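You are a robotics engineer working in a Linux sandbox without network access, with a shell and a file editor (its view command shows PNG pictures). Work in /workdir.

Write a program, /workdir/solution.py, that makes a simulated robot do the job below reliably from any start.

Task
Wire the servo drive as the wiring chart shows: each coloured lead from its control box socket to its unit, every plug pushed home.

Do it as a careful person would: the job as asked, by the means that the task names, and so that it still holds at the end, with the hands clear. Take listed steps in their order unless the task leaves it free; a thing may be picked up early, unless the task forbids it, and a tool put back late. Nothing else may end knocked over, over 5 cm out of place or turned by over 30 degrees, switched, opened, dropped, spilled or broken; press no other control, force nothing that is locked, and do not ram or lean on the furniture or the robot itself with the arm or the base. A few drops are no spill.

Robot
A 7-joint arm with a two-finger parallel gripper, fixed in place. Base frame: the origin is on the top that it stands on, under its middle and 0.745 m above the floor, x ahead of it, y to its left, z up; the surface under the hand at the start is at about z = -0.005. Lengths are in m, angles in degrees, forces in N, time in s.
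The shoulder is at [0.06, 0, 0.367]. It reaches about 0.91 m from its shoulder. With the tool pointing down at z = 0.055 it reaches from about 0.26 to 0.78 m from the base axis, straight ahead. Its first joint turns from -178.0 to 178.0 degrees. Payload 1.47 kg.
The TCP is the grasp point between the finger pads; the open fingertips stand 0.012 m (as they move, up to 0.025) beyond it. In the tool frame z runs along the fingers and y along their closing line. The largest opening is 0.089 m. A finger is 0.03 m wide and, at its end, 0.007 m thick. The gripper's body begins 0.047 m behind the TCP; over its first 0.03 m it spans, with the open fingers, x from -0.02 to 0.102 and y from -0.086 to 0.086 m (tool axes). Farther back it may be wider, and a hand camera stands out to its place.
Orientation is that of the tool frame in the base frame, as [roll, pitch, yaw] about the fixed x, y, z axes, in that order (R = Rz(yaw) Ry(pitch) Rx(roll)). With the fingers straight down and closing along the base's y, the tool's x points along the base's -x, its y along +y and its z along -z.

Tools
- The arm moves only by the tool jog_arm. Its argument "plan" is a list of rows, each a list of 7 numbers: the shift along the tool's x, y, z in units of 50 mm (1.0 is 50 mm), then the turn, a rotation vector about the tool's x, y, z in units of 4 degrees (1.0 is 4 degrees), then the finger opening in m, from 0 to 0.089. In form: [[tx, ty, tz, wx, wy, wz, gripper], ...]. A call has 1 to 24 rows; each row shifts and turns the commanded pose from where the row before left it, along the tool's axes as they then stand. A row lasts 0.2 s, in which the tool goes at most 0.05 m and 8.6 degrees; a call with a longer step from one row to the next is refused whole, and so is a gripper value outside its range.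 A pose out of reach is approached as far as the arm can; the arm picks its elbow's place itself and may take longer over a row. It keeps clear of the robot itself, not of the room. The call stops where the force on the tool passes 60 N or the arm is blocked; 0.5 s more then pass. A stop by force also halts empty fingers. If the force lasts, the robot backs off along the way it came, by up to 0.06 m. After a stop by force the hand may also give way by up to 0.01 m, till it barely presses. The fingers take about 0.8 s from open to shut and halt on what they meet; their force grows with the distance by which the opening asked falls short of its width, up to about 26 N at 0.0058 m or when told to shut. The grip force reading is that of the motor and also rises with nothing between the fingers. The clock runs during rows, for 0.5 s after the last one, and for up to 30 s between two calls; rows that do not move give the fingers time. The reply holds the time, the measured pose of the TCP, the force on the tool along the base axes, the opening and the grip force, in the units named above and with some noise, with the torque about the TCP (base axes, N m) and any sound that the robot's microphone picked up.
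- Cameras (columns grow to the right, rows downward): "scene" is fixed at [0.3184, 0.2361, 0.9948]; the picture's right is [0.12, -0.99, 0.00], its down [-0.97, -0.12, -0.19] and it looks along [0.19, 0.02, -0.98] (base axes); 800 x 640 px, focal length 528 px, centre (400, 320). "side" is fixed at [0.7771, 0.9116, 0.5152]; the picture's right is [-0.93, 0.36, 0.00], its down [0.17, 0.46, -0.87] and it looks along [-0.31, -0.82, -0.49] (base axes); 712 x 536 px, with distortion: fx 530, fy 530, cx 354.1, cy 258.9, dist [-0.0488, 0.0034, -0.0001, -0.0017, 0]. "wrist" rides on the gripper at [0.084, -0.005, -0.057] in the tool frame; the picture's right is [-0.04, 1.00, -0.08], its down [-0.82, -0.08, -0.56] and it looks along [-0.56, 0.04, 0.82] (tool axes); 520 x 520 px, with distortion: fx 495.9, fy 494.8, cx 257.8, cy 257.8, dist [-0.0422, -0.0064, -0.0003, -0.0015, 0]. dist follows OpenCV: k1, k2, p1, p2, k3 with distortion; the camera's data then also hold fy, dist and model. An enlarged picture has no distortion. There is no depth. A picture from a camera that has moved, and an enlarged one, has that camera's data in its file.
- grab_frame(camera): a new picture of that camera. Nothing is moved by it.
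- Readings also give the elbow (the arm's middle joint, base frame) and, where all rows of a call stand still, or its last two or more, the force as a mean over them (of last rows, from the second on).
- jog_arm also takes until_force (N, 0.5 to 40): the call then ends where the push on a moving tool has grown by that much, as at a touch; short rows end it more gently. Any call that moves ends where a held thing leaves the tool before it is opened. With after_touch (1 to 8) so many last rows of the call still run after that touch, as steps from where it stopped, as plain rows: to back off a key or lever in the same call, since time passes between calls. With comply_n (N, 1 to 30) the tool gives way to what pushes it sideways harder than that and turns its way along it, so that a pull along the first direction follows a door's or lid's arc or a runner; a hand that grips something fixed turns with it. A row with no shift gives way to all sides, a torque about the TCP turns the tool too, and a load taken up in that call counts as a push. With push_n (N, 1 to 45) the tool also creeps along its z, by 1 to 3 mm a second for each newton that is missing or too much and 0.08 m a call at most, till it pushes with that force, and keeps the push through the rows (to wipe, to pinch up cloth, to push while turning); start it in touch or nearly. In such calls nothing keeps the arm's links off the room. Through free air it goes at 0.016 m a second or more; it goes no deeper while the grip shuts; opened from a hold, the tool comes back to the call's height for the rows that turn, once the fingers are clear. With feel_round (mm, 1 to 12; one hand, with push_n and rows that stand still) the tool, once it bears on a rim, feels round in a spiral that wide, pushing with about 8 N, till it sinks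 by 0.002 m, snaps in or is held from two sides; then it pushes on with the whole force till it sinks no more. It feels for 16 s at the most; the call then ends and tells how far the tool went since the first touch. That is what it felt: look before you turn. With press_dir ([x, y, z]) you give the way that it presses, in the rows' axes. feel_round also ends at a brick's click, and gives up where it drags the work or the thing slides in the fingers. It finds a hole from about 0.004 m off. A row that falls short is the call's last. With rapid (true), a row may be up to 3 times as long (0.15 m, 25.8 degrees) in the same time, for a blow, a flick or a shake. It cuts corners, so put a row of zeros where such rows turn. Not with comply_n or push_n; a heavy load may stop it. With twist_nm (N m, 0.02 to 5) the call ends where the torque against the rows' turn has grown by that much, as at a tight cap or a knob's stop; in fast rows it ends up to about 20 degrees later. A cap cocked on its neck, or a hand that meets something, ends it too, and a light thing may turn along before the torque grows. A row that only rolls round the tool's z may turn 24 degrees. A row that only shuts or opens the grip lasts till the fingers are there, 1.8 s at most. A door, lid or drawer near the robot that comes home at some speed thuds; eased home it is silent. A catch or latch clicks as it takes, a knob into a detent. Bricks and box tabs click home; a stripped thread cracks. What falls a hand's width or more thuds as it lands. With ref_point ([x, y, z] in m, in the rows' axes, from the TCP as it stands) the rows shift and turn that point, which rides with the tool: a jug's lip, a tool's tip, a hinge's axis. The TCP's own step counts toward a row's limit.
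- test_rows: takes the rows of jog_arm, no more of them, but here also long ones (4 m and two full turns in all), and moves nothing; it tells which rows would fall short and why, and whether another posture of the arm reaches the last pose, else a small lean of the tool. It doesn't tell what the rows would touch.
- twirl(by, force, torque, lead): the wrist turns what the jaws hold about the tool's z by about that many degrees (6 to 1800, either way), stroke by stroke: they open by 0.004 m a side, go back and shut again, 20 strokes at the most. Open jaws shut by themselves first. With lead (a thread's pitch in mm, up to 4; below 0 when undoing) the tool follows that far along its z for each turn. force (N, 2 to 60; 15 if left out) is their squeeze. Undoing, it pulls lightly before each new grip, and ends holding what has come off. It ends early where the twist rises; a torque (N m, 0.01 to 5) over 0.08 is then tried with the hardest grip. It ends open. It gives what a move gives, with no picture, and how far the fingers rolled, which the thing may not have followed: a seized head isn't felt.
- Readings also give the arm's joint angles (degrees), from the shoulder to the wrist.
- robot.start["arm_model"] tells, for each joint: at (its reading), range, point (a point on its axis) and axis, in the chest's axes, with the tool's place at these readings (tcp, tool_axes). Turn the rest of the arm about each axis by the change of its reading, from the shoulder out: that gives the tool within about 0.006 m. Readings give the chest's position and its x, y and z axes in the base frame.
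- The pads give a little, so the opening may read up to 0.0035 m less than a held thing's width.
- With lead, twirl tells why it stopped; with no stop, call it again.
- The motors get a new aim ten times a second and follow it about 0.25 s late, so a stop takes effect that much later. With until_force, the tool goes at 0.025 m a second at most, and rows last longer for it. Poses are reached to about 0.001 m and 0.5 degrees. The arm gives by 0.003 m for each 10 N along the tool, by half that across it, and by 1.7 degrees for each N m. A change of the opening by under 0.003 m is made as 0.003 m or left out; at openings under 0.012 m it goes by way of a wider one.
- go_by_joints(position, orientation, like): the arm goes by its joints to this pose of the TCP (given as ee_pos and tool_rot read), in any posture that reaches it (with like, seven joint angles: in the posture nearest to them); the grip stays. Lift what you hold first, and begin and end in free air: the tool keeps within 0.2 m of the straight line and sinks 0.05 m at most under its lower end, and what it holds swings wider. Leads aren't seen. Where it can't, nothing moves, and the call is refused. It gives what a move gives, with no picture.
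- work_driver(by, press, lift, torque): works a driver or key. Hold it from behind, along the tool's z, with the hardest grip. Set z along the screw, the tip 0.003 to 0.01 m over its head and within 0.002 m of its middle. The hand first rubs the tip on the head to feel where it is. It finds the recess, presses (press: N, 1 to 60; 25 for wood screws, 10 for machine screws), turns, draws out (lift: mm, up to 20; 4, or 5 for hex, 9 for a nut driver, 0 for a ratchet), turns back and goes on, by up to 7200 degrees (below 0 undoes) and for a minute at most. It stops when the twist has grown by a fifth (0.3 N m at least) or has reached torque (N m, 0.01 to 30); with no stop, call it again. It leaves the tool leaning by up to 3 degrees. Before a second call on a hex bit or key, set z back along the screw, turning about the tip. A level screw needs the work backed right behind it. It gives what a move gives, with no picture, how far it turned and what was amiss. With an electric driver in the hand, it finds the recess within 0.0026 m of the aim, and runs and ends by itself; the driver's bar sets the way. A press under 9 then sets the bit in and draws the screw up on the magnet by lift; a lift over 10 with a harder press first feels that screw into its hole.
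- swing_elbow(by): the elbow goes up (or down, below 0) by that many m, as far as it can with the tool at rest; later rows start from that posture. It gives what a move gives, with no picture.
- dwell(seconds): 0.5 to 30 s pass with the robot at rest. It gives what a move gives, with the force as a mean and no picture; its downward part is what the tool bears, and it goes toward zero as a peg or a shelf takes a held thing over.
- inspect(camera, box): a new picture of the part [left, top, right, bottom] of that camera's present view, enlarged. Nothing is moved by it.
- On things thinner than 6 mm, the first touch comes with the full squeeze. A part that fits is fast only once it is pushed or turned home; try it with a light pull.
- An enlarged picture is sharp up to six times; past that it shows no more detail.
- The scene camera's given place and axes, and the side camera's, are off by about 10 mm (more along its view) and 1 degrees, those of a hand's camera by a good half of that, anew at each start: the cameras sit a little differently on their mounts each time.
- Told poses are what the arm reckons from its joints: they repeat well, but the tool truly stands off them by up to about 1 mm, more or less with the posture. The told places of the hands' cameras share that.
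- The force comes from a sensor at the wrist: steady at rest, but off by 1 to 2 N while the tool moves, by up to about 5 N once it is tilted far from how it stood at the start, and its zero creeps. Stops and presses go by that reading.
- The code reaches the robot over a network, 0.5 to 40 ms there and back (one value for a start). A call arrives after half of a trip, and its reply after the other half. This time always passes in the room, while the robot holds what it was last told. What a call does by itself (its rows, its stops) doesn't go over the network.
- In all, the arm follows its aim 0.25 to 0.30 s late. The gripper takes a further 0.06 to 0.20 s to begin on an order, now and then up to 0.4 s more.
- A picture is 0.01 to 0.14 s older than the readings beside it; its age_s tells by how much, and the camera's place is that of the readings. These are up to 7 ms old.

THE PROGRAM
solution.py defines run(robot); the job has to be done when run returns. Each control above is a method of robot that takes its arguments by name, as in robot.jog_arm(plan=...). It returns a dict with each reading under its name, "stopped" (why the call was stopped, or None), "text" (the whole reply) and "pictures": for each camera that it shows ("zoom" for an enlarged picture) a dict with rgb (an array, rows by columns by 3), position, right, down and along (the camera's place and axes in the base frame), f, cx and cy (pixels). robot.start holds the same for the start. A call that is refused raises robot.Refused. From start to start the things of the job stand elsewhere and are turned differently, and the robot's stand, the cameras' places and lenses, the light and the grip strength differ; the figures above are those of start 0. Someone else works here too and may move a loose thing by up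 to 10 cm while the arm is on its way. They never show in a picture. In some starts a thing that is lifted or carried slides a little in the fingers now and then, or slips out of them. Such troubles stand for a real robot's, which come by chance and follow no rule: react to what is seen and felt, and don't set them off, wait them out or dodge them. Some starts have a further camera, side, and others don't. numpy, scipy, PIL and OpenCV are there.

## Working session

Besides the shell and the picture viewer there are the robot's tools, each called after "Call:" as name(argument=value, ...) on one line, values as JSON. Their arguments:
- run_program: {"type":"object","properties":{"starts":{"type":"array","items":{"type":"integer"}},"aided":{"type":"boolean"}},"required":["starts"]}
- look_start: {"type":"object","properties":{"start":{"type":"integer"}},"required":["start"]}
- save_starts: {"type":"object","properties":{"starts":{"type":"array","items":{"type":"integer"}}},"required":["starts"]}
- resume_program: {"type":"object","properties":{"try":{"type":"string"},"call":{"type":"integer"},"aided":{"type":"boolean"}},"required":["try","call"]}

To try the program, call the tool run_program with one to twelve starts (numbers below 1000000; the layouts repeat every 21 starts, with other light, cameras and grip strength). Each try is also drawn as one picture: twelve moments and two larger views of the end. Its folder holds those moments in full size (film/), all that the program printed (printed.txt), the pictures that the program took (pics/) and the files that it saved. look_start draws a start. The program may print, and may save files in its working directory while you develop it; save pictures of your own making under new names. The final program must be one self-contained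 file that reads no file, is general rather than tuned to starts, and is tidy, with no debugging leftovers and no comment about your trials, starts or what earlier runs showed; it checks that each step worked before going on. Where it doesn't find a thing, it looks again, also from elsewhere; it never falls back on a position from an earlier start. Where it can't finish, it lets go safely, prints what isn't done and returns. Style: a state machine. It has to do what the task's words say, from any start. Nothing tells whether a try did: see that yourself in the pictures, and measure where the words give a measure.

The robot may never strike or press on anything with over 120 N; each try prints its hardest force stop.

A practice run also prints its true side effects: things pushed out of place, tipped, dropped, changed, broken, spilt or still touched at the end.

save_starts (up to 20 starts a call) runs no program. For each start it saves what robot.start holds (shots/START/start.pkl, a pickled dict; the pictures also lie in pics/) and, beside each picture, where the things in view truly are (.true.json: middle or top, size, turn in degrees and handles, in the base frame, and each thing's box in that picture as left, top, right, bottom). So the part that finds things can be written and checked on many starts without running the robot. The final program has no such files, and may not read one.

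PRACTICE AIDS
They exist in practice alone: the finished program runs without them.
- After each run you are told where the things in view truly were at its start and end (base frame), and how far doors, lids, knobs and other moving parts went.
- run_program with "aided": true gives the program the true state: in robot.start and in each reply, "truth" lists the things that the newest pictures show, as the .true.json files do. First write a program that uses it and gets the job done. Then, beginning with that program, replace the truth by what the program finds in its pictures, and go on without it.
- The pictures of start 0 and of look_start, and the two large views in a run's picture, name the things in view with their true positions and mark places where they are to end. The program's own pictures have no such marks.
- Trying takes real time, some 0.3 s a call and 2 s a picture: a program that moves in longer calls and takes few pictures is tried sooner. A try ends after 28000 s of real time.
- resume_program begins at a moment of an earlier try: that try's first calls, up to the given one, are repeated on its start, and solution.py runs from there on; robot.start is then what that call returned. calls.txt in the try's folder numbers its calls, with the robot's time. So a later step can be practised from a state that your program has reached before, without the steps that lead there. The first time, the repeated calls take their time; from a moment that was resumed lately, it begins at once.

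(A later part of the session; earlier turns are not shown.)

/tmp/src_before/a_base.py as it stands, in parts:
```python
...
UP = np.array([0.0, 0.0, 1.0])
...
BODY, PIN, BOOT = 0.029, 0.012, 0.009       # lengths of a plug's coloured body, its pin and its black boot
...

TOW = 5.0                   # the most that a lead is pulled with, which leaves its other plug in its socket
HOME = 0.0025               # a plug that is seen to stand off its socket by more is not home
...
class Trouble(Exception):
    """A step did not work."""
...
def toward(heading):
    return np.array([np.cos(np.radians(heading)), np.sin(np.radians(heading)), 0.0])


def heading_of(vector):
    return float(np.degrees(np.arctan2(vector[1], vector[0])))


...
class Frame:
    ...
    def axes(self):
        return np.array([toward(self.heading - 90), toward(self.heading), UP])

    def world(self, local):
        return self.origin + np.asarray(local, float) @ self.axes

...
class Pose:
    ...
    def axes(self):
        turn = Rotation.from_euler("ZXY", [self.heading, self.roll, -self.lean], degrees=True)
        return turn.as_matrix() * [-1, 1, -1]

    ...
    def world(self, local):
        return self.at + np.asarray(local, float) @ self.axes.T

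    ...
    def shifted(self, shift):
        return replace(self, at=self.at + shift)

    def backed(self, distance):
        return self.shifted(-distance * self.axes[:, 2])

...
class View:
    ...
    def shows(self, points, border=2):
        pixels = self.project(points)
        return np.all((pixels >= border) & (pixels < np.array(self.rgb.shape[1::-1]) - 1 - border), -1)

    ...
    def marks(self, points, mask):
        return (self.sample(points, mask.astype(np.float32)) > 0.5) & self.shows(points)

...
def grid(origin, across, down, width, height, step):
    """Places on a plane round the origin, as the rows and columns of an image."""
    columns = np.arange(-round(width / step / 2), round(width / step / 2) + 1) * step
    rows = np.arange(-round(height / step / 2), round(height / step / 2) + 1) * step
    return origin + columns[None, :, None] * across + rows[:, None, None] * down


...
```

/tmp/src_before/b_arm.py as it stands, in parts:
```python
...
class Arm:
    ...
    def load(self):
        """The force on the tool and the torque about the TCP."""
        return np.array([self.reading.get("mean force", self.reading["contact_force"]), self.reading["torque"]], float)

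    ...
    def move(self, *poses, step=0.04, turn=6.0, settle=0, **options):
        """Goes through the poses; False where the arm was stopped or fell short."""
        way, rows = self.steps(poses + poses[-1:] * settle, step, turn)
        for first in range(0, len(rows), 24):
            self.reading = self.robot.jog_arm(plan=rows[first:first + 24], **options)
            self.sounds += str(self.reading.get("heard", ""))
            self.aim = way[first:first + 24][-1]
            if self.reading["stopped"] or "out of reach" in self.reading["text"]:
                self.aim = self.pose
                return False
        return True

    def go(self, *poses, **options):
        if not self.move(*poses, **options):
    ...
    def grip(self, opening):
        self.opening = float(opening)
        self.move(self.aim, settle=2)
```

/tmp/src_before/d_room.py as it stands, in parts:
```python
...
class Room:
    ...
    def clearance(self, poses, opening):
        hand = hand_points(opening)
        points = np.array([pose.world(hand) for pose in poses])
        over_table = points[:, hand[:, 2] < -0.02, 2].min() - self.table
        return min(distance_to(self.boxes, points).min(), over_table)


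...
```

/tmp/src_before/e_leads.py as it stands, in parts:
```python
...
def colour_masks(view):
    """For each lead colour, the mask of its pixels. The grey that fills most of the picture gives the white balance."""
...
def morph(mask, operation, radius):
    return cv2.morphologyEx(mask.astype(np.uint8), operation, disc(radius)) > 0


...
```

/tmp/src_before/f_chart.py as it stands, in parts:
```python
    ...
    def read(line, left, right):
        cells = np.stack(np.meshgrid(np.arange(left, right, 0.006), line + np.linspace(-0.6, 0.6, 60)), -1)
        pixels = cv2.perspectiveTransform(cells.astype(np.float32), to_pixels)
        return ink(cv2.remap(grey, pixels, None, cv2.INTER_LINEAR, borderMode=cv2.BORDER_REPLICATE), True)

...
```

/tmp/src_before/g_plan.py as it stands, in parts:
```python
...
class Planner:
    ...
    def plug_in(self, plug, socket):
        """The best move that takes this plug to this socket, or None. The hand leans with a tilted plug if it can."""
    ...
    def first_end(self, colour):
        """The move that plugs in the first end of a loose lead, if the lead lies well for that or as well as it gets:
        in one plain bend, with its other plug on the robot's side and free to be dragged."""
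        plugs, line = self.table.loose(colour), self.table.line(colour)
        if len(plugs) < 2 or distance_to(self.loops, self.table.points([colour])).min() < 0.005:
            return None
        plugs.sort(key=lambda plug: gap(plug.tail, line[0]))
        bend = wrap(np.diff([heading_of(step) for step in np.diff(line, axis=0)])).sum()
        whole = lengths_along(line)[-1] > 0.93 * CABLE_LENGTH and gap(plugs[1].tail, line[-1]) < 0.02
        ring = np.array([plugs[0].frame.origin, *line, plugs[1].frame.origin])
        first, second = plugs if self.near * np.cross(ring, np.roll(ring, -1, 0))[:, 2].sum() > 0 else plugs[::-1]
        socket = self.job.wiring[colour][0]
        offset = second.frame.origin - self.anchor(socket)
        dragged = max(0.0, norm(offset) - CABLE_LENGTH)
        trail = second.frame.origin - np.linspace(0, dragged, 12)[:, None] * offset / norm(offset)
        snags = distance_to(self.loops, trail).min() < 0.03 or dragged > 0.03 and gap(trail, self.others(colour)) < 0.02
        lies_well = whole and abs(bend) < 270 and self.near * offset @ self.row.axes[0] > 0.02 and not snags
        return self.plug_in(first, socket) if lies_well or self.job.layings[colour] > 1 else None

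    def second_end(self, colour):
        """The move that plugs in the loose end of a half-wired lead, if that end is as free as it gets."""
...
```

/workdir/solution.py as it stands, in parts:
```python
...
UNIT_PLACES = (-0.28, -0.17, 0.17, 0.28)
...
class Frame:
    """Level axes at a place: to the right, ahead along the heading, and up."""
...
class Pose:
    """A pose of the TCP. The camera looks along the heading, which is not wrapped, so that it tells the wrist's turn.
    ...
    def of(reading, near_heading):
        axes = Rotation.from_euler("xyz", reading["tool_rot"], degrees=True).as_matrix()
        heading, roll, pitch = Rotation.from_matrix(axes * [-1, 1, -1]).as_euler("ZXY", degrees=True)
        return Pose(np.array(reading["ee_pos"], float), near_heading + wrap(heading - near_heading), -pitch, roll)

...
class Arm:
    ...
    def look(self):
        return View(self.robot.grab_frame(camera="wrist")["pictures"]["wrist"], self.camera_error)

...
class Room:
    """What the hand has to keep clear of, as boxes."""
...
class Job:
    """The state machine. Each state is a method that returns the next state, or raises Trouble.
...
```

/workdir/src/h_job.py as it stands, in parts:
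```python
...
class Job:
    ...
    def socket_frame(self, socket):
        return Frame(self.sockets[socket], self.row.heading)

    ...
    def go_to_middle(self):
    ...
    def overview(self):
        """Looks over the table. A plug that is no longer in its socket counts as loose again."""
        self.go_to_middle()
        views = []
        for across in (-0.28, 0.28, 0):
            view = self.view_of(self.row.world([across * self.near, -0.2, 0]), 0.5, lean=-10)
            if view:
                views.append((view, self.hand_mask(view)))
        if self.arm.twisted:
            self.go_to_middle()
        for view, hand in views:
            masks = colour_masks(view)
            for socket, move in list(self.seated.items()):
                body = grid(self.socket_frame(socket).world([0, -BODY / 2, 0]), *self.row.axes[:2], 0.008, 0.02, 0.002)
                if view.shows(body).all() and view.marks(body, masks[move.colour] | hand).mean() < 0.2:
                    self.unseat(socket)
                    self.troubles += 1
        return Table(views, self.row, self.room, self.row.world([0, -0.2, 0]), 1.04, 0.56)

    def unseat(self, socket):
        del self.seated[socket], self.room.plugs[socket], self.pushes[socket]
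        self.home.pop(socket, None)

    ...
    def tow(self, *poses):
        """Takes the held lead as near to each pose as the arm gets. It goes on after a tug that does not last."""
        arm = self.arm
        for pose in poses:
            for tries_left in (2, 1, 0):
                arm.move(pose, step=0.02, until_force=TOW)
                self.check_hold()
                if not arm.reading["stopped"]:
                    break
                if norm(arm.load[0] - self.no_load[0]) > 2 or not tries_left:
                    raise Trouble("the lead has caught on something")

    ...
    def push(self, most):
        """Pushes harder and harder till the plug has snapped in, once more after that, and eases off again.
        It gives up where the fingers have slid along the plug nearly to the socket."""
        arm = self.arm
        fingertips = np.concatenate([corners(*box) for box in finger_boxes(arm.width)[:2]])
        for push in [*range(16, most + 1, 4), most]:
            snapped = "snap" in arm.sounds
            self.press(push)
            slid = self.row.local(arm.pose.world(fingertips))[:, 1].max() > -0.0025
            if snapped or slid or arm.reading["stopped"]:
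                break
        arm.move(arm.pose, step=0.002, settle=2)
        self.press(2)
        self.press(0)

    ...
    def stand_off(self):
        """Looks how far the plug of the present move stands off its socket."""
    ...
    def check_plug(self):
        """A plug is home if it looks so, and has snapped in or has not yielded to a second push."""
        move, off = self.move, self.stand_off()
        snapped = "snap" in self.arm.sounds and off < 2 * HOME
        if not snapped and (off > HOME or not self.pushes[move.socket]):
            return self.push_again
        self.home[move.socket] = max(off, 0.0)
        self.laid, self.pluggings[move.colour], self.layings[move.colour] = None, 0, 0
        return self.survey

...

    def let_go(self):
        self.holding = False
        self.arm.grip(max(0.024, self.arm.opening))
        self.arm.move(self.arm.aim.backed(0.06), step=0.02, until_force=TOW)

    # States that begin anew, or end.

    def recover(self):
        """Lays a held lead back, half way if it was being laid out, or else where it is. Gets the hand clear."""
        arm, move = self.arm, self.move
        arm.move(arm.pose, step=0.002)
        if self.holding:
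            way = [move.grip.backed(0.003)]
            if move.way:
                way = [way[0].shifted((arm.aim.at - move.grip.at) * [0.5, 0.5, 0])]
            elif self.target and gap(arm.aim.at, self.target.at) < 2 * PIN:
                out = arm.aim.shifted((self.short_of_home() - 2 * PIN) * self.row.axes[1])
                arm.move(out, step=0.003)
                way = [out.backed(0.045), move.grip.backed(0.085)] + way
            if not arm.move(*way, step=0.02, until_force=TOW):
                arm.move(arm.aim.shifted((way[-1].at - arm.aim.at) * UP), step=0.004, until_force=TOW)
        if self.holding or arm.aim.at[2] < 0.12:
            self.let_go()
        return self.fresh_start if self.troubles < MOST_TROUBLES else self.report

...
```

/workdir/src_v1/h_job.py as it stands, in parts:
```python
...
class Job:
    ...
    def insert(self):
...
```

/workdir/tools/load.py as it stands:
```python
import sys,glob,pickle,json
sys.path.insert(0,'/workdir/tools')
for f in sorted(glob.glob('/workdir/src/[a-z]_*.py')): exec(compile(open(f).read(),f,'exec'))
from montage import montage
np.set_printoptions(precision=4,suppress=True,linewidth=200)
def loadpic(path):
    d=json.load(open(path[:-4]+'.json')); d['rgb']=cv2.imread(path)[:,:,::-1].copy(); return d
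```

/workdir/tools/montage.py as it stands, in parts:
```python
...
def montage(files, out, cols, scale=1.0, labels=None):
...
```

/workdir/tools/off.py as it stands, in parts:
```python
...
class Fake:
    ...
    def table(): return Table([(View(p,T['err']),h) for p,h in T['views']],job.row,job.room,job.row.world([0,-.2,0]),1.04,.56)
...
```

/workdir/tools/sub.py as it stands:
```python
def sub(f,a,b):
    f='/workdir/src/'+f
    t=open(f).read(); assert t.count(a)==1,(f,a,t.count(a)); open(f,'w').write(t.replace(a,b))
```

```bash
cd /workdir; ls runs | tail -15; d=$(ls -d runs/040*258*); ls $d $d/* | head -80; f=$(find $d -name trace.txt); grep -n "" $f | awk -F: '{print}' | grep -E "^[0-9]+:(STATE|TROUBLE|  (50[0-9]|51[0-9]|52[0-9]|53[0-9]) )" | tail -n +1 | awk '/  500 /,/  539 /' | cut -c1-260
```

```text
039_start48
039_start6
039_start69
039_start81
040_start102
040_start144
040_start165
040_start186
040_start195
040_start216
040_start237
040_start258
040_start279
040_start6
040_start81
runs/040_start258/calls.txt
runs/040_start258/film.png
runs/040_start258/kept.pkl
runs/040_start258/log.pkl
runs/040_start258/plan0046.png
runs/040_start258/plan0056.png
runs/040_start258/plan0098.png
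runs/040_start258/plan0136.png
runs/040_start258/plan0161.png
runs/040_start258/plan0199.png
runs/040_start258/plan0241.png
runs/040_start258/plan0268.png
runs/040_start258/plan0292.png
runs/040_start258/plan0311.png
runs/040_start258/plan0330.png
runs/040_start258/plan0354.png
runs/040_start258/plan0369.png
runs/040_start258/plan0385.png
runs/040_start258/plan0412.png
runs/040_start258/plan0454.png
runs/040_start258/plan0479.png
runs/040_start258/plan0528.png
runs/040_start258/plan0550.png
runs/040_start258/plan0567.png
runs/040_start258/plan0584.png
runs/040_start258/plan0606.png
runs/040_start258/plan0624.png
runs/040_start258/plan0641.png
runs/040_start258/plan0658.png
runs/040_start258/plan0686.png
runs/040_start258/plan0724.png
runs/040_start258/plan0747.png
runs/040_start258/plan0786.png
runs/040_start258/printed.txt
runs/040_start258/side0300.png
runs/040_start258/side0319.png
runs/040_start258/side0358.png
runs/040_start258/side0373.png
runs/040_start258/side0555.png
runs/040_start258/side0572.png
runs/040_start258/side0611.png
runs/040_start258/side0629.png
runs/040_start258/side0646.png
runs/040_start258/solution.py
runs/040_start258/trace.txt

runs/040_start258:
calls.txt
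film
film.png
kept.pkl
log.pkl
pics
plan0046.png
plan0056.png
plan0098.png
plan0136.png
plan0161.png
plan0199.png
plan0241.png
plan0268.png
plan0292.png
plan0311.png
plan0330.png
plan0354.png
plan0369.png
plan0385.png
plan0412.png
plan0454.png
plan0479.png
plan0528.png
plan0550.png
plan0567.png
plan0584.png
plan0606.png
plan0624.png
plan0641.png
plan0658.png
plan0686.png
plan0724.png
696:  500 jog_arm {'plan': 3} 1005.2 [0.5446, -0.1851, 0.0542] [-179.8, 3.7, -138.7] F [0.6, -1.1, -0.9] g 0.0158 q [-26, 36, 5, 118, 1, 24, 115] []
697:  501 jog_arm {'plan': 10, 'until_force': 3} 1007.5 [0.5542, -0.1776, 0.053] [-179.8, 3.7, -138.6] F [-0.1, -1.4, -0.3] g 0.0158 q [-25, 37, 4, 116, 1, 25, 116] ['stopped in row 9: the force on the tool changed by as much as was asked; the commanded pose n
698:  502 jog_arm {'plan': 3} 1008.7 [0.5542, -0.1776, 0.053] [-179.8, 3.7, -138.6] F [0.3, -0.9, -0.9] g 0.0158 q [-25, 37, 4, 116, 1, 25, 116] []
699:  503 jog_arm {'plan': 5} 1010.4 [0.5542, -0.1775, 0.0531] [-179.9, 3.6, -138.7] F [-3.8, -2.6, 1.3] g 0.0158 q [-25, 37, 4, 116, 1, 25, 116] []
700:  504 jog_arm {'plan': 5} 1012.0 [0.5545, -0.1768, 0.0535] [-179.9, 3.4, -138.9] F [-4.4, -4.1, 0.4] g 0.0158 q [-24, 37, 4, 116, 1, 25, 116] []
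701:  505 jog_arm {'plan': 5} 1013.5 [0.5546, -0.1768, 0.0536] [-180.0, 3.2, -139.0] F [-9.5, -5.9, 3.7] g 0.0158 q [-24, 37, 4, 116, 1, 25, 117] []
702:  506 jog_arm {'plan': 5} 1015.2 [0.5572, -0.1742, 0.054] [-179.9, 3.3, -139.1] F [-4.5, -5.7, -0.3] g 0.0158 q [-24, 37, 4, 116, 1, 25, 117] []
703:STATE push_home green 2
704:  507 jog_arm {'plan': 6} 1017.0 [0.5578, -0.1739, 0.0539] [-180.0, 3.0, -139.2] F [-9.5, -8.2, 1.9] g 0.0158 q [-24, 38, 4, 115, 1, 26, 118] []
705:  508 jog_arm {'plan': 5} 1018.6 [0.5586, -0.1732, 0.0541] [-180.0, 3.0, -139.0] F [-11.8, -11.1, 1.2] g 0.0158 q [-23, 38, 4, 115, 1, 26, 117] []
706:  509 jog_arm {'plan': 6} 1020.4 [0.5615, -0.1704, 0.0541] [-180.0, 3.2, -138.9] F [-12.4, -10.8, 1.6] g 0.0158 q [-23, 38, 4, 115, 1, 26, 118] ['heard: snap']
707:  510 jog_arm {'plan': 6} 1022.2 [0.5617, -0.1706, 0.0539] [179.6, 3.4, -138.8] F [-19.0, -14.7, 4.3] g 0.0158 q [-24, 38, 4, 115, 2, 26, 117] []
708:  511 jog_arm {'plan': 11} 1025.0 [0.5616, -0.1705, 0.0539] [179.7, 3.5, -138.9] F [0.2, -1.0, -0.3] g 0.0158 q [-23, 38, 4, 115, 2, 26, 117] []
709:  512 jog_arm {'plan': 4} 1026.4 [0.5616, -0.1705, 0.0539] [179.7, 3.5, -138.9] F [-0.2, -3.1, -0.6] g 0.0158 q [-23, 38, 4, 115, 2, 26, 117] []
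710:  513 jog_arm {'plan': 4} 1027.8 [0.5616, -0.1705, 0.0539] [179.7, 3.5, -138.9] F [0.4, -1.3, -0.3] g 0.0158 q [-23, 38, 4, 115, 2, 26, 117] []
722:  514 jog_arm {'plan': 3} 1029.2 [0.5615, -0.1706, 0.0537] [179.7, 3.5, -138.9] F [-0.1, -0.9, -1.0] g 0.0241 q [-24, 38, 4, 115, 2, 26, 117] []
723:  515 jog_arm {'plan': 3, 'until_force': 5.0} 1031.3 [0.5594, -0.1721, 0.0794] [179.3, 3.4, -139.1] F [-0.9, -2.1, -3.5] g 0.0241 q [-24, 34, 4, 116, 3, 29, 116] ['stopped in row 2: the force on the tool changed by as much as was asked; the commanded pose 
724:STATE check_plug green 2
725:  516 jog_arm {'plan': 4} 1032.7 [0.5409, -0.1718, 0.1035] [176.5, 2.7, -139.0] F [-6.1, -3.1, -37.2] g 0.0578 q [-24, 30, 4, 117, 4, 35, 115] []
726:  517 grab_frame {'camera': 'wrist'} []
728:STATE survey green 2
729:  518 jog_arm {'plan': 6} 1034.1 [0.4985, -0.1752, 0.1011] [167.2, -0.1, -136.0] F [16.8, -0.1, -28.2] g 0.0871 q [-26, 30, 3, 116, 5, 46, 109] ['stops so far: 1, the hardest at 74 N', 'stopped in row 4: the force on the tool passed its limit at 74 N (the 
730:  519 jog_arm {'plan': 6} 1035.0 [0.4952, -0.1736, 0.1016] [164.1, -0.2, -134.6] F [16.5, -2.3, -25.3] g 0.0884 q [-26, 31, 3, 113, 5, 51, 107] ['stops so far: 2, the hardest at 84 N', 'stopped in row 3: the force on the tool passed its limit at 84 N (the 
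731:  520 go_by_joints {} 1036.0 [0.4963, -0.1742, 0.1037] [162.3, -0.2, -133.6] F [13.4, -1.7, -25.7] g 0.0884 q [-26, 32, 3, 111, 5, 54, 106] ['stops so far: 3, the hardest at 84 N', 'stopped: the force on the tool passed its limit at 73 N (the readings are 
732:  521 jog_arm {'plan': 13} 1037.1 [0.4939, -0.1796, 0.1032] [161.3, -0.5, -131.1] F [11.9, 2.1, -21.6] g 0.0884 q [-26, 33, 2, 110, 5, 56, 104] ['stops so far: 4, the hardest at 84 N', 'stopped in row 3: the force on the tool passed its limit at 70 N (the 
733:  522 jog_arm {'plan': 6} 1038.1 [0.4915, -0.1779, 0.1044] [160.8, -0.9, -130.6] F [14.1, -3.2, -24.1] g 0.0888 q [-26, 33, 1, 110, 4, 56, 103] ['stops so far: 5, the hardest at 84 N', 'stopped in row 3: the force on the tool passed its limit at 73 N (the 
734:  523 jog_arm {'plan': 6} 1039.1 [0.4919, -0.1778, 0.1073] [158.5, -0.8, -129.8] F [13.8, -3.5, -24.6] g 0.0888 q [-26, 34, 1, 107, 5, 60, 102] ['stops so far: 6, the hardest at 84 N', 'stopped in row 3: the force on the tool passed its limit at 72 N (the 
735:  524 go_by_joints {} 1040.1 [0.4918, -0.1782, 0.1105] [157.8, -0.7, -129.3] F [14.8, -1.3, -23.6] g 0.0891 q [-25, 34, 0, 106, 5, 62, 101] ['stops so far: 7, the hardest at 88 N', 'stopped: the force on the tool passed its limit at 88 N (the readings are 
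736:  525 jog_arm {'plan': 12} 1041.1 [0.4909, -0.1799, 0.1154] [157.4, -0.9, -129.4] F [13.5, -3.5, -17.6] g 0.0891 q [-25, 34, 0, 105, 5, 63, 101] ['stops so far: 8, the hardest at 88 N', 'stopped in row 3: the force on the tool passed its limit at 72 N (the
737:  526 jog_arm {'plan': 5} 1042.7 [0.4274, -0.2508, 0.2971] [-178.9, 0.3, -139.1] F [0.2, 0.0, -0.1] g 0.0884 q [-27, -4, -7, 126, -1, 56, 105] ['heard: pop, thud', 'stops so far: 8, the hardest at 88 N']
738:  527 jog_arm {'plan': 7} 1044.7 [0.3145, -0.3319, 0.381] [-179.1, -9.9, -139.4] F [0.1, -0.2, -0.8] g 0.0884 q [-33, -13, -13, 122, -13, 71, 98] ['stops so far: 8, the hardest at 88 N']
739:  528 grab_frame {'camera': 'wrist'} []
741:  529 test_rows {'plan': 10} ['every row is in reach']
743:STATE approach green None
744:  530 jog_arm {'plan': 12} 1049.3 [0.5077, -0.2019, 0.0968] [-178.8, 0.0, -134.7] F [0.0, -0.2, -0.7] g 0.0597 q [-24, 27, 0, 125, -1, 28, 111] ['stops so far: 8, the hardest at 88 N']
745:  531 grab_frame {'camera': 'wrist'} []
746:STATE pick green None
747:  532 jog_arm {'plan': 5} 1051.2 [0.5075, -0.2023, 0.0723] [-178.6, 0.0, -132.9] F [0.6, -0.7, -0.4] g 0.0238 q [-24, 30, 0, 124, -1, 24, 110] ['stops so far: 8, the hardest at 88 N']
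748:  533 jog_arm {'plan': 13, 'until_force': 4} 1054.4 [0.5083, -0.2028, 0.023] [-178.6, 0.0, -132.9] F [-0.3, -0.4, -0.2] g 0.0238 q [-24, 38, 0, 122, 0, 18, 109] ['stops so far: 8, the hardest at 88 N']
749:  534 jog_arm {'plan': 3} 1055.6 [0.5083, -0.2027, 0.0219] [-178.6, 0.0, -132.9] F [-0.2, -0.4, 0.0] g 0.0238 q [-24, 38, 0, 122, 0, 18, 109] ['stops so far: 8, the hardest at 88 N']
750:  535 jog_arm {'plan': 3} 1057.2 [0.5083, -0.2027, 0.0219] [-178.6, 0.0, -132.9] F [0.0, -0.2, -0.2] g 0.0168 q [-24, 38, 0, 122, 0, 18, 109] ['stops so far: 8, the hardest at 88 N']
751:STATE lay_out green None
752:  536 jog_arm {'plan': 1, 'until_force': 5.0} 1058.1 [0.5079, -0.2026, 0.0282] [-178.6, 0.0, -132.9] F [0.2, 0.0, -0.5] g 0.0168 q [-24, 37, -1, 123, 0, 19, 109] ['stops so far: 8, the hardest at 88 N']
753:  537 jog_arm {'plan': 3, 'until_force': 5.0} 1060.7 [0.5395, -0.2422, 0.0327] [-178.7, 0.0, -135.0] F [0.0, -0.1, -0.7] g 0.0168 q [-26, 42, -1, 112, 1, 25, 108] ['stops so far: 8, the hardest at 88 N']
754:  538 jog_arm {'plan': 5, 'until_force': 5.0} 1064.9 [0.5384, -0.241, 0.123] [-178.7, 0.0, -135.0] F [0.2, -0.3, -1.0] g 0.0168 q [-26, 29, -1, 114, 0, 35, 108] ['stops so far: 8, the hardest at 88 N']
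755:  539 jog_arm {'plan': 2, 'until_force': 5.0} 1067.1 [0.5073, -0.267, 0.1223] [-178.7, 0.0, -135.0] F [0.2, 0.0, -0.4] g 0.0168 q [-29, 27, -2, 118, 1, 34, 104] ['stops so far: 8, the hardest at 88 N']
```

```bash
cd /workdir; ls runs/040_start258/pics | tail -80 | tr '\n' ' '; ls runs/040_start258/film; cat tools/montage.py; cat runs/040_start258/printed.txt; grep -n -E "^  (48[0-9]|49[0-9]) " runs/040_start258/trace.txt | cut -c1-200
```

```text
717_wrist.json 717_wrist.png 722_wrist.json 722_wrist.png 724_wrist.json 724_wrist.png 742_wrist.json 742_wrist.png 744_wrist.json 744_wrist.png 746_wrist.json 746_wrist.png 750_wrist.json 750_wrist.png 757_wrist.json 757_wrist.png 778_wrist.json 778_wrist.png 781_wrist.json 781_wrist.png 783_wrist.json 783_wrist.png 785_wrist.json 785_wrist.png 787_wrist.json 787_wrist.png 805_wrist.json 805_wrist.png 807_wrist.json 807_wrist.png 809_wrist.json 809_wrist.png 812_wrist.json 812_wrist.png 820_wrist.json 820_wrist.png 841_wrist.json 841_wrist.png 845_wrist.json 845_wrist.png 847_wrist.json 847_wrist.png 849_wrist.json 849_wrist.png 852_wrist.json 852_wrist.png 860_wrist.json 860_wrist.png 882_wrist.json 882_wrist.png 886_wrist.json 886_wrist.png 889_wrist.json 889_wrist.png 892_wrist.json 892_wrist.png 895_wrist.json 895_wrist.png 898_wrist.json 898_wrist.png 900_wrist.json 900_wrist.png 925_wrist.json 925_wrist.png 929_wrist.json 929_wrist.png 932_wrist.json 932_wrist.png 935_wrist.json 935_wrist.png 938_wrist.json 938_wrist.png 941_wrist.json 941_wrist.png 944_wrist.json 944_wrist.png 947_wrist.json 947_wrist.png 950_wrist.json 950_wrist.png 00_0s.png
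01_45s.png
02_99s.png
03_160s.png
04_268s.png
05_422s.png
06_590s.png
07_767s.png
08_947s.png
09_1167s.png
10_1442s.png
11_1726s.png
import sys, cv2, numpy as np
def montage(files, out, cols, scale=1.0, labels=None):
    ims=[]
    for i,f in enumerate(files):
        im=cv2.imread(f) if isinstance(f,str) else f.copy()
        if scale!=1: im=cv2.resize(im,None,fx=scale,fy=scale,interpolation=cv2.INTER_AREA if scale<1 else cv2.INTER_CUBIC)
        if labels: cv2.putText(im,str(labels[i]),(5,20),0,0.6,(0,0,255),2)
        ims.append(im)
    h=max(i.shape[0] for i in ims); w=max(i.shape[1] for i in ims)
    rows=(len(ims)+cols-1)//cols
    M=np.zeros((rows*h,cols*w,3),np.uint8)
    for k,im in enumerate(ims):
        if im.ndim==2: im=cv2.cvtColor(im,cv2.COLOR_GRAY2BGR)
        M[k//cols*h:k//cols*h+im.shape[0],k%cols*w:k%cols*w+im.shape[1]]=im
    cv2.imwrite(out,M)
if __name__=='__main__':
    montage(sys.argv[4:],sys.argv[1],int(sys.argv[2]),float(sys.argv[3]),[f.split('/')[-1][:-4] if 'runs' in f else f.split('/')[1] for f in sys.argv[4:]])
299 pick: the fingers met something
318 pick: the fingers met something
358 approach: the lead is not where it was, or can't be gripped
373 approach: the lead is not where it was, or can't be gripped
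clasp 464 green
unseat 528 2
clasp 535 green
555 approach: the lead is not where it was, or can't be gripped
572 approach: the lead is not where it was, or can't be gripped
clasp 591 green
611 approach: the lead is not where it was, or can't be gripped
629 approach: the lead is not where it was, or can't be gripped
646 approach: the lead is not where it was, or can't be gripped
tilt 696 -5.0
push again 834 green 7
no snap 856 green 7
All four leads are wired.
667:  480 test_rows {'plan': 10} ['every row is in reach']
669:  481 test_rows {'plan': 10} ['every row is in reach']
672:  482 jog_arm {'plan': 12} 976.4 [0.6018, -0.3085, 0.0935] [-179.7, 3.8, -142.3] F [-0.1, -0.8, -0.4] g 0.0601 q [-33, 46, 3, 90, 2, 42, 110] []
673:  483 grab_frame {'camera': 'wrist'} []
674:  484 test_rows {'plan': 6} ['every row is in reach']
676:  485 jog_arm {'plan': 5} 978.2 [0.6049, -0.3083, 0.0685] [-179.7, 3.8, -140.8] F [-0.1, -0.3, -0.2] g 0.0241 q [-33, 50, 3, 89, 2, 40, 108] []
677:  486 jog_arm {'plan': 13, 'until_force': 4} 981.4 [0.6072, -0.3065, 0.0191] [-179.7, 3.8, -140.8] F [0.3, -0.4, -0.5] g 0.0241 q [-32, 56, 2, 86, 2, 36, 108] []
678:  487 jog_arm {'plan': 3} 982.6 [0.6073, -0.3067, 0.0183] [-179.7, 3.8, -140.8] F [-0.3, -0.5, 0.3] g 0.0241 q [-32, 56, 2, 86, 2, 36, 108] []
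679:  488 jog_arm {'plan': 3} 983.8 [0.6087, -0.3057, 0.0186] [-179.7, 3.8, -140.8] F [-0.3, -0.4, 0.4] g 0.0241 q [-32, 56, 2, 86, 2, 36, 108] []
680:  489 jog_arm {'plan': 3} 985.0 [0.6075, -0.3056, 0.0185] [-179.7, 3.8, -140.8] F [-0.1, -0.4, 0.1] g 0.0241 q [-32, 56, 2, 86, 2, 36, 108] []
681:  490 jog_arm {'plan': 3} 986.2 [0.6075, -0.3056, 0.0185] [-179.7, 3.8, -140.8] F [-0.2, -0.5, 0.1] g 0.0241 q [-32, 56, 2, 86, 2, 36, 108] []
682:  491 jog_arm {'plan': 3} 987.8 [0.6085, -0.3056, 0.0187] [-179.7, 3.8, -140.8] F [0.3, -0.5, 0.2] g 0.0158 q [-32, 56, 2, 86, 2, 36, 108] []
684:  492 grab_frame {'camera': 'wrist'} []
687:  493 test_rows {'plan': 5} ['every row is in reach']
688:  494 jog_arm {'plan': 5, 'until_force': 5.0} 992.0 [0.6031, -0.3089, 0.1038] [-179.7, 3.7, -140.8] F [0.0, -0.1, -0.8] g 0.0158 q [-33, 45, 3, 90, 2, 43, 109] []
689:  495 jog_arm {'plan': 7, 'until_force': 5.0} 998.0 [0.5428, -0.1893, 0.0968] [-179.8, 3.7, -138.8] F [2.8, -3.9, -2.3] g 0.0158 q [-28, 30, 5, 119, 1, 29, 115] []
690:  496 jog_arm {'plan': 3, 'until_force': 5.0} 1000.4 [0.5445, -0.1863, 0.0525] [-179.7, 3.7, -138.7] F [0.3, -0.7, -0.7] g 0.0158 q [-26, 37, 5, 118, 1, 24, 115] []
693:  497 jog_arm {'plan': 3} 1001.6 [0.5444, -0.186, 0.0524] [-179.8, 3.7, -138.7] F [0.1, -1.1, -0.7] g 0.0158 q [-26, 37, 5, 118, 1, 24, 115] []
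694:  498 jog_arm {'plan': 3} 1002.8 [0.5456, -0.1861, 0.0532] [-179.8, 3.7, -138.7] F [0.4, -0.8, -0.6] g 0.0158 q [-26, 37, 5, 118, 1, 24, 115] []
695:  499 jog_arm {'plan': 3} 1004.0 [0.5446, -0.1851, 0.0542] [-179.8, 3.7, -138.7] F [0.8, -1.1, -0.7] g 0.0158 q [-26, 36, 5, 118, 1, 24, 115] []
```

```bash
cd /workdir; python - <<'E'
import pickle,cv2,numpy as np,sys
sys.path.insert(0,'tools')
from montage import montage
k=pickle.load(open('runs/040_start258/kept.pkl','rb'))
ims=[];lab=[]
for e in k:
    if e['tag'] in('gripped','seated') and 480<e['n']<520:
        ims.append(e['picture']['rgb'][:,:,::-1].copy());lab.append(e['n'])
ims.append(cv2.imread('runs/040_start258/plan0479.png'));lab.append('plan479')
ims.append(cv2.imread('runs/040_start258/plan0528.png'));lab.append('plan528')
montage(ims,'/tmp/m.png',2,1.0,lab)
E
```

```text
(no output)
```

View /tmp/m.png

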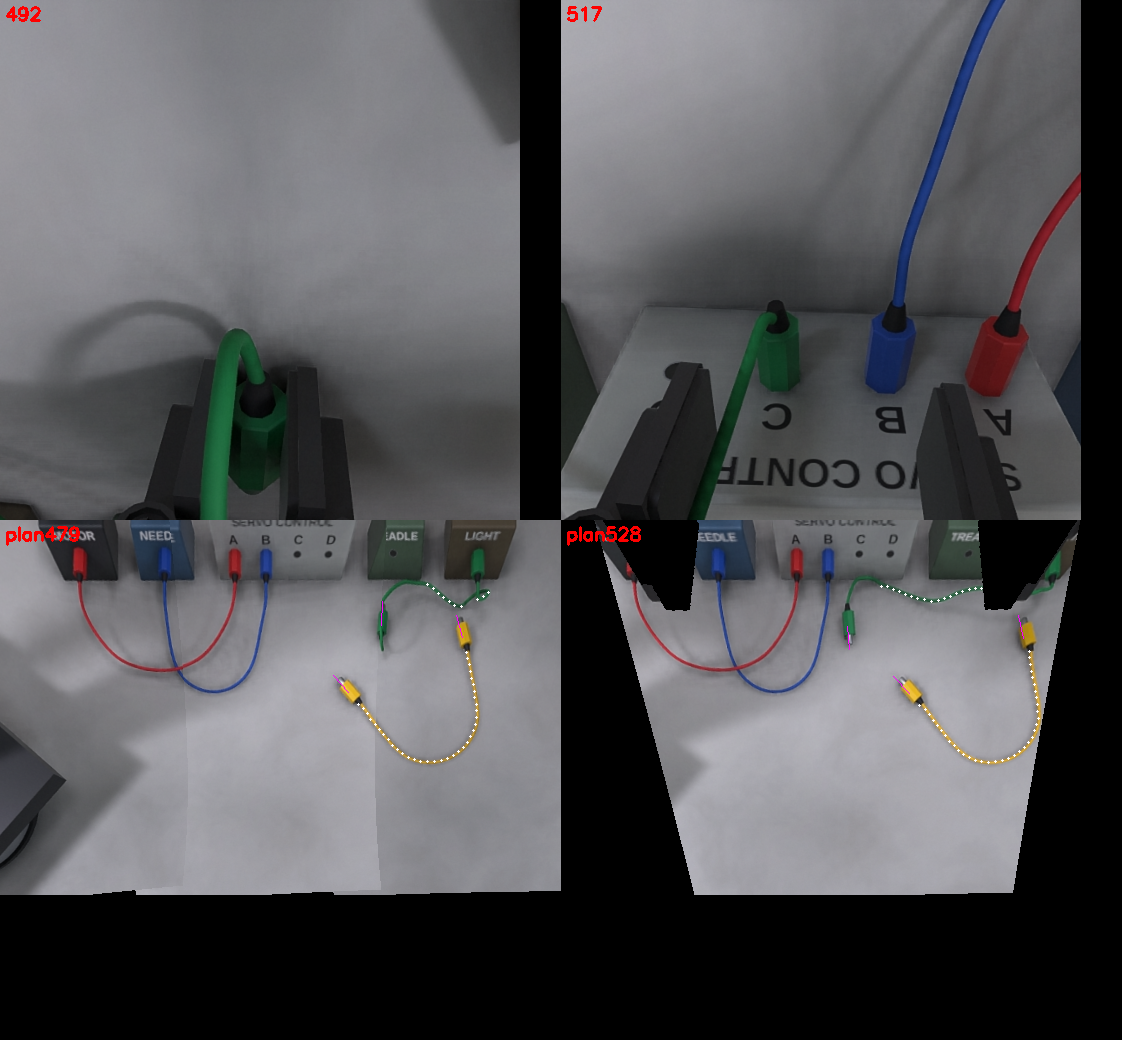

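```bash
cd /workdir; cp -r src src_v9; python - <<'E'
import pickle,glob,collections
c=collections.Counter()
import re
for f in sorted(glob.glob('runs/0[34]*/log.pkl')):
    for e in pickle.load(open(f,'rb')):
        s=e['reply'].get('stopped')
        if s:
            c[re.sub(r'\d+','N',s)[:120]]+=1
            if e['kw'].get('until_force')==5.0 and e['kw']['plan'][-1][6]>=0.024: print(f,e['n'],e['reply']['ee_pos'],e['reply']['contact_force'])
for k,v in c.items(): print(v,k)
E
grep -n "def colour_masks" -A22 src/e_leads.py; grep -n "def plug_reach" -A25 src/e_leads.py
```

```text
runs/040_start258/log.pkl 515 [0.5594, -0.1721, 0.0794] [-0.9, -2.1, -3.5]
491 stopped in row N: the force on the tool changed by as much as was asked; the commanded pose now lies on the row's line, 
3 stopped in row N: the arm was blocked; the commanded pose is now the measured one
1 stopped in row N: the held thing left the tool; the commanded pose is now the measured one
1 stopped in row N: the arm was blocked (hand on something outside); the commanded pose is now the measured one
6 stopped in row N: the force on the tool passed its limit at N N (the readings are from after the stop); the commanded po
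2 the force on the tool passed its limit at N N (the readings are from after the stop); the commanded pose is now the meas
3:def colour_masks(view):
4-    """For each lead colour, the mask of its pixels. The grey that fills most of the picture gives the white balance."""
5-    rgb = cv2.GaussianBlur(view.rgb.astype(np.float32), (0, 0), 0.6)
6-    value = rgb.max(2)
7-    grey = rgb[(value >= np.percentile(value, 35)) & (np.ptp(rgb, axis=2) < 0.3 * value)]
8-    if len(grey) > 100:
9-        rgb *= np.float32(150) / np.median(grey, 0)
10-    hue, saturation, value = cv2.split(cv2.cvtColor(rgb, cv2.COLOR_RGB2HSV))
11-    vivid = (saturation > np.maximum(0.2, 0.5 * cv2.dilate(saturation, disc(4)))) & (saturation * value > 14)
12-    bands = {"red": (355, 24), "yellow": (47, 22), "green": (132, 42), "blue": (220, 30)}
13-    return {colour: vivid & (abs(wrap(hue - middle)) < half) for colour, (middle, half) in bands.items()}
14-
15-
16-def disc(radius):
17-    size = 2 * max(1, int(round(radius))) + 1
18-    return cv2.getStructuringElement(cv2.MORPH_ELLIPSE, (size, size))
19-
20-
21-def morph(mask, operation, radius):
22-    return cv2.morphologyEx(mask.astype(np.uint8), operation, disc(radius)) > 0
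23-
24-
25-def patches(mask):
89:def plug_reach(view, colour, socket):
90-    """How far from a socket, given as a frame, a plug's coloured body meets its black boot; None without a plug."""
91-    step = 0.0002
92-    places = grid(socket.world([0, -0.035, BOOT_RADIUS]), -socket.axes[1], socket.axes[0], 0.036, 0.005, step)
93-    coloured = view.marks(places, colour_masks(view)[colour]).mean(0) > 0.7
94-    score = np.correlate(coloured, np.repeat([1 / 40, -1 / 20], [40, 20]))
95-    return -socket.local(places[0, score.argmax() + 40])[1] if score.max() > 0.5 else None
96-
97-
98-def plug_tilt(view, plug, radius):
99-    """How far a held plug has its nose up, going by how long its body looks from behind.
100-    It counts as flat if it nearly is, or if the body's ends are not clearly seen."""
101-    step, frame = 0.0002, plug.frame
102-    places = grid(frame.world([0, 0.005, radius]), frame.axes[1], frame.axes[0], 0.1, 0.016, step)
103-    coloured = view.marks(places, colour_masks(view)[plug.colour])
104-    along = frame.local(places[40])[:, 1]
105-    edges = np.correlate(coloured[35:46].mean(0), np.repeat([-1 / 25, 1 / 25], 25), "same")
106-    back, front = np.argmax(edges * (abs(along + 0.025) < 0.015)), np.argmin(edges * (along > 0.003))
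107-    if edges[back] < 0.7 or edges[front] > -0.7 or coloured[:, front - 5].sum() * step > 1.5 * radius:
108-        return 0.0
109-    eye = frame.local(view.eye)[1:]
110-
111-    def misfit(tilt):
112-        ends = Frame(np.zeros(3), 90 + tilt).world([[-plug.length / 2, BOOT_RADIUS, 0], [plug.length / 2, radius, 0]])
113-        heights = ends[:, 1] + plug.length / 2 * abs(toward(tilt)[1])
114-        return np.ptp((along[[back, front]] - eye[0]) * (heights - eye[1]) / (radius - eye[1]) - ends[:, 0])
```

```bash
cd /workdir; python - <<'E'
exec(open('/workdir/tools/sub.py').read())
sub('h_job.py','''        """Looks over the table. A plug that is no longer in its socket counts as loose again."""''',
'''        """Looks over the table, and from close by at a plug that seems to have left its socket."""''')
sub('h_job.py','''        if self.arm.twisted:
            self.go_to_middle()
        for view, hand in views:
            masks = colour_masks(view)
            for socket, move in list(self.seated.items()):
                body = grid(self.socket_frame(socket).world([0, -BODY / 2, 0]), *self.row.axes[:2], 0.008, 0.02, 0.002)
                if view.shows(body).all() and view.marks(body, masks[move.colour] | hand).mean() < 0.2:
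                    self.unseat(socket)
                    self.troubles += 1
''','''        if self.arm.twisted:
            self.go_to_middle()
        for view, hand in views:
            masks, hidden = colour_masks(view), morph(hand, cv2.MORPH_DILATE, 8)
            for socket, move in list(self.seated.items()):
                body = grid(self.socket_frame(socket).world([0, -BODY / 2, 0]), *self.row.axes[:2], 0.008, 0.02, 0.002)
                if view.shows(body).all() and view.marks(body, masks[move.colour] | hidden).mean() < 0.2:
                    self.move = move
                    self.stand_off()
                    self.go_to_middle()
''')
sub('h_job.py','''            if snapped or slid or arm.reading["stopped"]:
''','''            if snapped or slid and push >= 28:
''')
sub('h_job.py','''        """A plug is home if it looks so, and has snapped in or has not yielded to a second push."""''',
'''        """A plug is home if it looks so, and has snapped in or has not yielded to two more pushes."""''')
sub('h_job.py','''(off > HOME or not self.pushes[move.socket])''','''(off > HOME or self.pushes[move.socket] < 2)''')
sub('h_job.py','''    def let_go(self):
        self.holding = False
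        self.arm.grip(max(0.024, self.arm.opening))
        self.arm.move(self.arm.aim.backed(0.06), step=0.02, until_force=TOW)
''','''    def let_go(self):
        """Opens the fingers and draws them back. From a lead that has caught on them they slip out sideways."""
        arm, self.holding = self.arm, False
        arm.grip(max(0.024, arm.opening))
        clear = arm.aim.backed(0.06)
        for swerve in (0, 60, -60, 120, -120, 180):
            arm.move(clear, step=0.02, until_force=TOW)
            if not arm.reading["stopped"]:
                return
            aside = arm.aim.shifted(0.04 * toward(heading_of(arm.load[0] - self.no_load[0]) + swerve))
            if self.room.clearance([aside], arm.opening) > 0.002:
                arm.move(aside, step=0.02, until_force=TOW)
            clear = arm.aim.shifted((0.25 - arm.aim.at[2]) * UP)
        raise Trouble("a lead has caught on the hand")
''')
sub('h_job.py','''        if self.holding or arm.aim.at[2] < 0.12:''','''        if self.holding or arm.aim.at[2] < 0.2:''')
sub('b_arm.py','''        """Goes through the poses; False where the arm was stopped or fell short."""''',
'''        """Goes through the poses; False where the arm was stopped or fell short. A hard stop is a trouble."""''')
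sub('b_arm.py','''                self.aim = self.pose
                return False
''','''                self.aim = self.pose
                if "passed its limit" in str(self.reading["stopped"]):
                    raise Trouble("the arm was stopped hard")
                return False
''')
sub('g_plan.py','''        lies_well = whole and abs(bend) < 270 and self.near * offset @ self.row.axes[0] > 0.02 and not snags
        return self.plug_in(first, socket) if lies_well or self.job.layings[colour] > 1 else None
''','''        lies_well = whole and abs(bend) < 270 and self.near * offset @ self.row.axes[0] > 0.02
        layings_due = 5 if snags else 0 if lies_well else 2
        return self.plug_in(first, socket) if self.job.layings[colour] >= layings_due else None
''')
sub('h_job.py','''        """Takes the held lead as near to each pose as the arm gets. It goes on after a tug that does not last."""
        arm = self.arm
        for pose in poses:
            for tries_left in (2, 1, 0):
                arm.move(pose, step=0.02, until_force=TOW)
''','''        """Takes the held lead as near to each pose as the arm gets. It goes on after a tug that does not last.
        A lead that has often been laid out in vain is pulled harder."""
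        arm, pull = self.arm, TOW * min(1 + self.layings[self.move.colour] // 4, 3)
        for pose in poses:
            for tries_left in (2, 1, 0):
                arm.move(pose, step=0.02, until_force=pull)
''')
sub('a_base.py','''TOW = 5.0                   # the most that a lead is pulled with, which leaves its other plug in its socket''',
'''TOW = 5.0                   # a pull on a lead that leaves its other plug in its socket''')
E
tools/build.sh; grep -n -E "^ *(51[0-9]|6[0-9][0-9])" runs/040_start258/calls.txt | head -5; head -5 runs/040_start258/calls.txt; grep -n -E "102[0-9]\.|103[0-3]\." runs/040_start258/calls.txt | cut -c1-160
```

```text
510:510 1022.2 s jog_arm
511:511 1025.0 s jog_arm
512:512 1026.4 s jog_arm
513:513 1027.8 s jog_arm
514:514 1029.2 s jog_arm
1 0.1 s grab_frame
2 2.2 s jog_arm
3 6.1 s jog_arm
4 10.8 s go_by_joints
5 12.4 s jog_arm
509:509 1020.4 s jog_arm
510:510 1022.2 s jog_arm
511:511 1025.0 s jog_arm
512:512 1026.4 s jog_arm
513:513 1027.8 s jog_arm
514:514 1029.2 s jog_arm
515:515 1031.3 s jog_arm
516:516 1032.7 s jog_arm
517:517 1032.7 s grab_frame
```

```bash
cd /workdir; cat tools/off.py; python - <<'E'
import pickle
k=pickle.load(open('/workdir/runs/040_start258/kept.pkl','rb'))
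e=[x for x in k if x['tag']=='table' and x['n']==479][0]
print(e['row'],e['sockets'],e['seated'],e['z'])
s=k[0]['start']; print({a:(b if a!='pictures' else 0) for a,b in s.items() if a in('arm_model','chest position','ee_pos','tool_rot','joint angles')})
E
```

```text
exec(open('/workdir/tools/load.py').read())
class Fake:
    def __init__(s,start): s.start=start
    def note(s,*a): print(*a)
    def test_rows(s,plan): return dict(text='')
def restore(d,n):
    K=pickle.load(open(f'/workdir/runs/{d}/kept.pkl','rb'))
    T=[k for k in K if k['tag']=='table' and k['n']<=n][-1]
    st=[k for k in K if k['tag']=='start']
    st=st[0]['start'] if st else pickle.load(open(f"/workdir/shots/{d.split('start')[1]}/start.pkl",'rb'))
    job=Job(Fake(st)); job.row=Frame(**T['row']); job.sockets=T['sockets']; job.wiring=T['wiring']; job.arm.camera_error=T['err']
    job.room=Room(job.row,[job.row.local(job.sockets[i])[0] for i in range(4,8)]); job.room.table=T['z']
    job.seated={s:None for s in T['seated']}
    for s in job.seated: job.room.plugs[s]=(job.socket_frame(s),(-PLUG_RADIUS,-BODY-BOOT,-PLUG_RADIUS),(PLUG_RADIUS,0,PLUG_RADIUS))
    def table(): return Table([(View(p,T['err']),h) for p,h in T['views']],job.row,job.room,job.row.world([0,-.2,0]),1.04,.56)
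    return job,table,{k['n']:k for k in K}
def close(job,k):
    view=View(k['picture'],k['err']); P=Pose(**k['pose'])
    hand=view.covered([P.world(corners(*b)) for b in finger_boxes(k['width']-.004)[:6]])
    return view,hand,Table([(view,hand)],job.row,job.room,k['grip']['at'],.24,.24)
{'origin': array([ 0.56470549, -0.13992566, -0.00703232]), 'heading': np.float64(41.31332462091956)} {0: array([ 0.52283484, -0.09225343,  0.03491586]), 1: array([ 0.55074137, -0.12404842,  0.03490696]), 2: array([ 0.57863924, -0.15582433,  0.03491199]), 3: array([ 0.60656307, -0.18761466,  0.03489804]), 4: array([0.37664012, 0.07407914, 0.03498964]), 5: array([ 0.45241597, -0.01218613,  0.03493659]), 6: array([ 0.67681661, -0.26742986,  0.03513477]), 7: array([ 0.75270838, -0.3538044 ,  0.03506437])} {0, 1, 4, 5, 7} -0.007600000000000003
{'ee_pos': [0.3907, 0.0258, 0.3631], 'tool_rot': [180.0, 0.0, 180.0], 'joint angles': [70.9, -49.6, -49.0, 135.1, -35.3, 83.9, -141.5], 'chest position': [0.0001, -0.0001, 0.3669], 'arm_model': {'at': [70.9, -49.63, -48.96, 135.09, -35.28, 83.91, -141.46], 'range': [[-175.0, 175.0], [-116.0, 118.0], [-175.0, 175.0], [-3.0, 181.0], [-175.0, 175.0], [-95.0, 178.0], [-175.0, 175.0]], 'point': [[0.06, 0.0, 0.0], [0.06, 0.0, 0.0], [-0.0131, -0.2109, 0.1898], [0.0317, -0.2028, 0.2161], [0.3313, -0.0216, 0.2428], [0.3313, -0.0216, 0.2428], [0.3908, 0.0258, 0.1459]], 'axis': [[0.0, 0.0, 1.0], [-0.9449, 0.3273, 0.0], [-0.2493, -0.7199, 0.6478], [-0.4605, 0.6766, 0.5746], [0.7781, 0.6193, -0.1056], [-0.6227, 0.7825, 0.0003], [0.0002, 0.0006, -1.0]], 'slides': [False, False, False, False, False, False, False], 'tcp': [0.3908, 0.0259, -0.0039], 'tool_axes': [[-1.0, 0.0004, -0.0002], [0.0004, 1.0, 0.0006], [0.0002, 0.0006, -1.0]]}}
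```

```bash
cd /workdir; python - <<'E'
import pickle,glob
k=pickle.load(open('/workdir/runs/040_start258/kept.pkl','rb'))
s=k[0]['start']; st={a:b for a,b in s.items() if a in('arm_model','chest position','ee_pos','tool_rot','joint angles')}
src=''.join(open(f).read() for f in sorted(glob.glob('src/[a-z]_*.py')))
src+=f'''

class Sp:
    def __init__(s,r): s.r=r; s.start={st!r}; s.Refused=r.Refused
    def __getattr__(s,n):
        def c(**k):
            r=getattr(s.r,n)(**k)
            if 'ee_pos' in r: print(n,r['ee_pos'],r['contact_force'],r['grip_width'],str(r['stopped'])[:30],r.get('heard'))
            return r
        return c
def run(robot):
    job=Job(Sp(robot)); arm=job.arm
    job.row=Frame(np.array([0.56470549,-0.13992566,-0.00703232]),41.313)
    job.room=Room(job.row,UNIT_PLACES)
    arm.reading=robot.start; arm.aim=Pose.of(robot.start,41); arm.opening=0.0
    print(robot.start['ee_pos'],robot.start['grip_width'])
    job.no_load=np.array([[0.8,-1.1,-0.7],[0,0,0]])
    arm.look()
    try: job.let_go()
    except Trouble as e: print(e)
    arm.look()
'''
open('solution.py','w').write(src)
E
```

```text
(no output)
```

Call:
resume_program(try="040_start258", call=513)

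```text
start 258: the program ran to its end; ended at 1046 s after 14 calls; force stops 0; side effects: drive green lead is still touched; picture: runs/041_start258/film.png
truly, at the start (base frame, m): red lead middle [0.486, -0.396, -0.004]; red plug middle [0.507, -0.29, 0.0], turned -43.0 degrees; red plug middle [0.593, -0.338, 0.0], turned -36.0 degrees; blue lead middle [0.347, -0.092, -0.005]; blue plug middle [0.401, 0.009, 0.0], turned -73.0 degrees; blue plug middle [0.473, -0.095, 0.0], turned -50.0 degrees; green lead middle [0.558, -0.24, -0.001]; green plug middle [0.534, -0.207, 0.0], turned -76.0 degrees; green plug middle [0.599, -0.225, 0.0], turned -27.0 degrees; yellow lead middle [0.558, -0.448, -0.005]; yellow plug middle [0.533, -0.317, 0.0], turned -21.0 degrees; yellow plug middle [0.68, -0.401, 0.0], turned -35.0 degrees; wiring chart middle [0.657, 0.047, 0.184], turned -45.0 degrees
truly, at the end (base frame, m): red lead middle [0.37, -0.075, 0.018]; red plug middle [0.366, 0.066, 0.035], turned -50.0 degrees; red plug middle [0.513, -0.1, 0.035], turned -49.0 degrees; blue lead middle [0.415, -0.14, 0.012]; blue plug middle [0.442, -0.02, 0.035], turned -50.0 degrees; blue plug middle [0.541, -0.132, 0.035], turned -49.0 degrees; green lead middle [0.621, -0.258, 0.07]; green plug middle [0.74, -0.362, 0.036], turned -52.0 degrees; green plug middle [0.569, -0.164, 0.036], turned 78.0 degrees; yellow lead middle [0.555, -0.456, -0.005]; yellow plug middle [0.505, -0.327, 0.0], turned -8.0 degrees; yellow plug middle [0.68, -0.401, 0.0], turned -35.0 degrees; wiring chart middle [0.657, 0.047, 0.184], turned -45.0 degrees
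[0.5616, -0.1707, 0.0538] 0.0158
jog_arm [0.5615, -0.1708, 0.0536] [-0.2, -1.0, -1.0] 0.0241 None None
jog_arm [0.5596, -0.1726, 0.08] [-1.0, -2.3, -3.8] 0.0241 stopped in row 2: the force on None
jog_arm [0.5272, -0.1948, 0.0804] [1.5, -1.2, -1.0] 0.0241 None None
jog_arm [0.5264, -0.1944, 0.0862] [1.9, -1.6, -3.8] 0.0244 stopped in row 1: the force on None
jog_arm [0.554, -0.175, 0.085] [-0.9, -2.3, -5.4] 0.0241 stopped in row 2: the force on None
jog_arm [0.553, -0.1754, 0.0867] [-0.9, -3.1, -6.5] 0.0241 stopped in row 1: the force on None
jog_arm [0.5439, -0.1758, 0.0881] [1.3, -3.9, -6.2] 0.0244 stopped in row 2: the force on None
jog_arm [0.5436, -0.1753, 0.0886] [1.4, -4.5, -6.8] 0.0244 stopped in row 1: the force on None
jog_arm [0.5436, -0.1753, 0.0891] [1.5, -4.3, -7.0] 0.0244 stopped in row 1: the force on None
jog_arm [0.5409, -0.175, 0.0891] [2.8, -4.6, -7.6] 0.0248 stopped in row 1: the force on None
jog_arm [0.5407, -0.1753, 0.0892] [1.9, -4.8, -7.4] 0.0248 stopped in row 1: the force on None
jog_arm [0.5413, -0.1745, 0.089] [1.8, -4.5, -7.3] 0.0248 stopped in row 1: the force on None
a lead has caught on the hand
```

```bash
cd /workdir; ls runs/041_start258 runs/041_start258/film runs/041_start258/pics
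```

```text
runs/041_start258:
calls.txt
film
film.png
pics
printed.txt
solution.py

runs/041_start258/film:
00_0s.png
01_39s.png
02_80s.png
03_119s.png
04_169s.png
05_249s.png
06_319s.png
07_445s.png
08_621s.png
09_767s.png
10_898s.png
11_1046s.png

runs/041_start258/pics:
570_wrist.json
570_wrist.png
583_wrist.json
583_wrist.png
```

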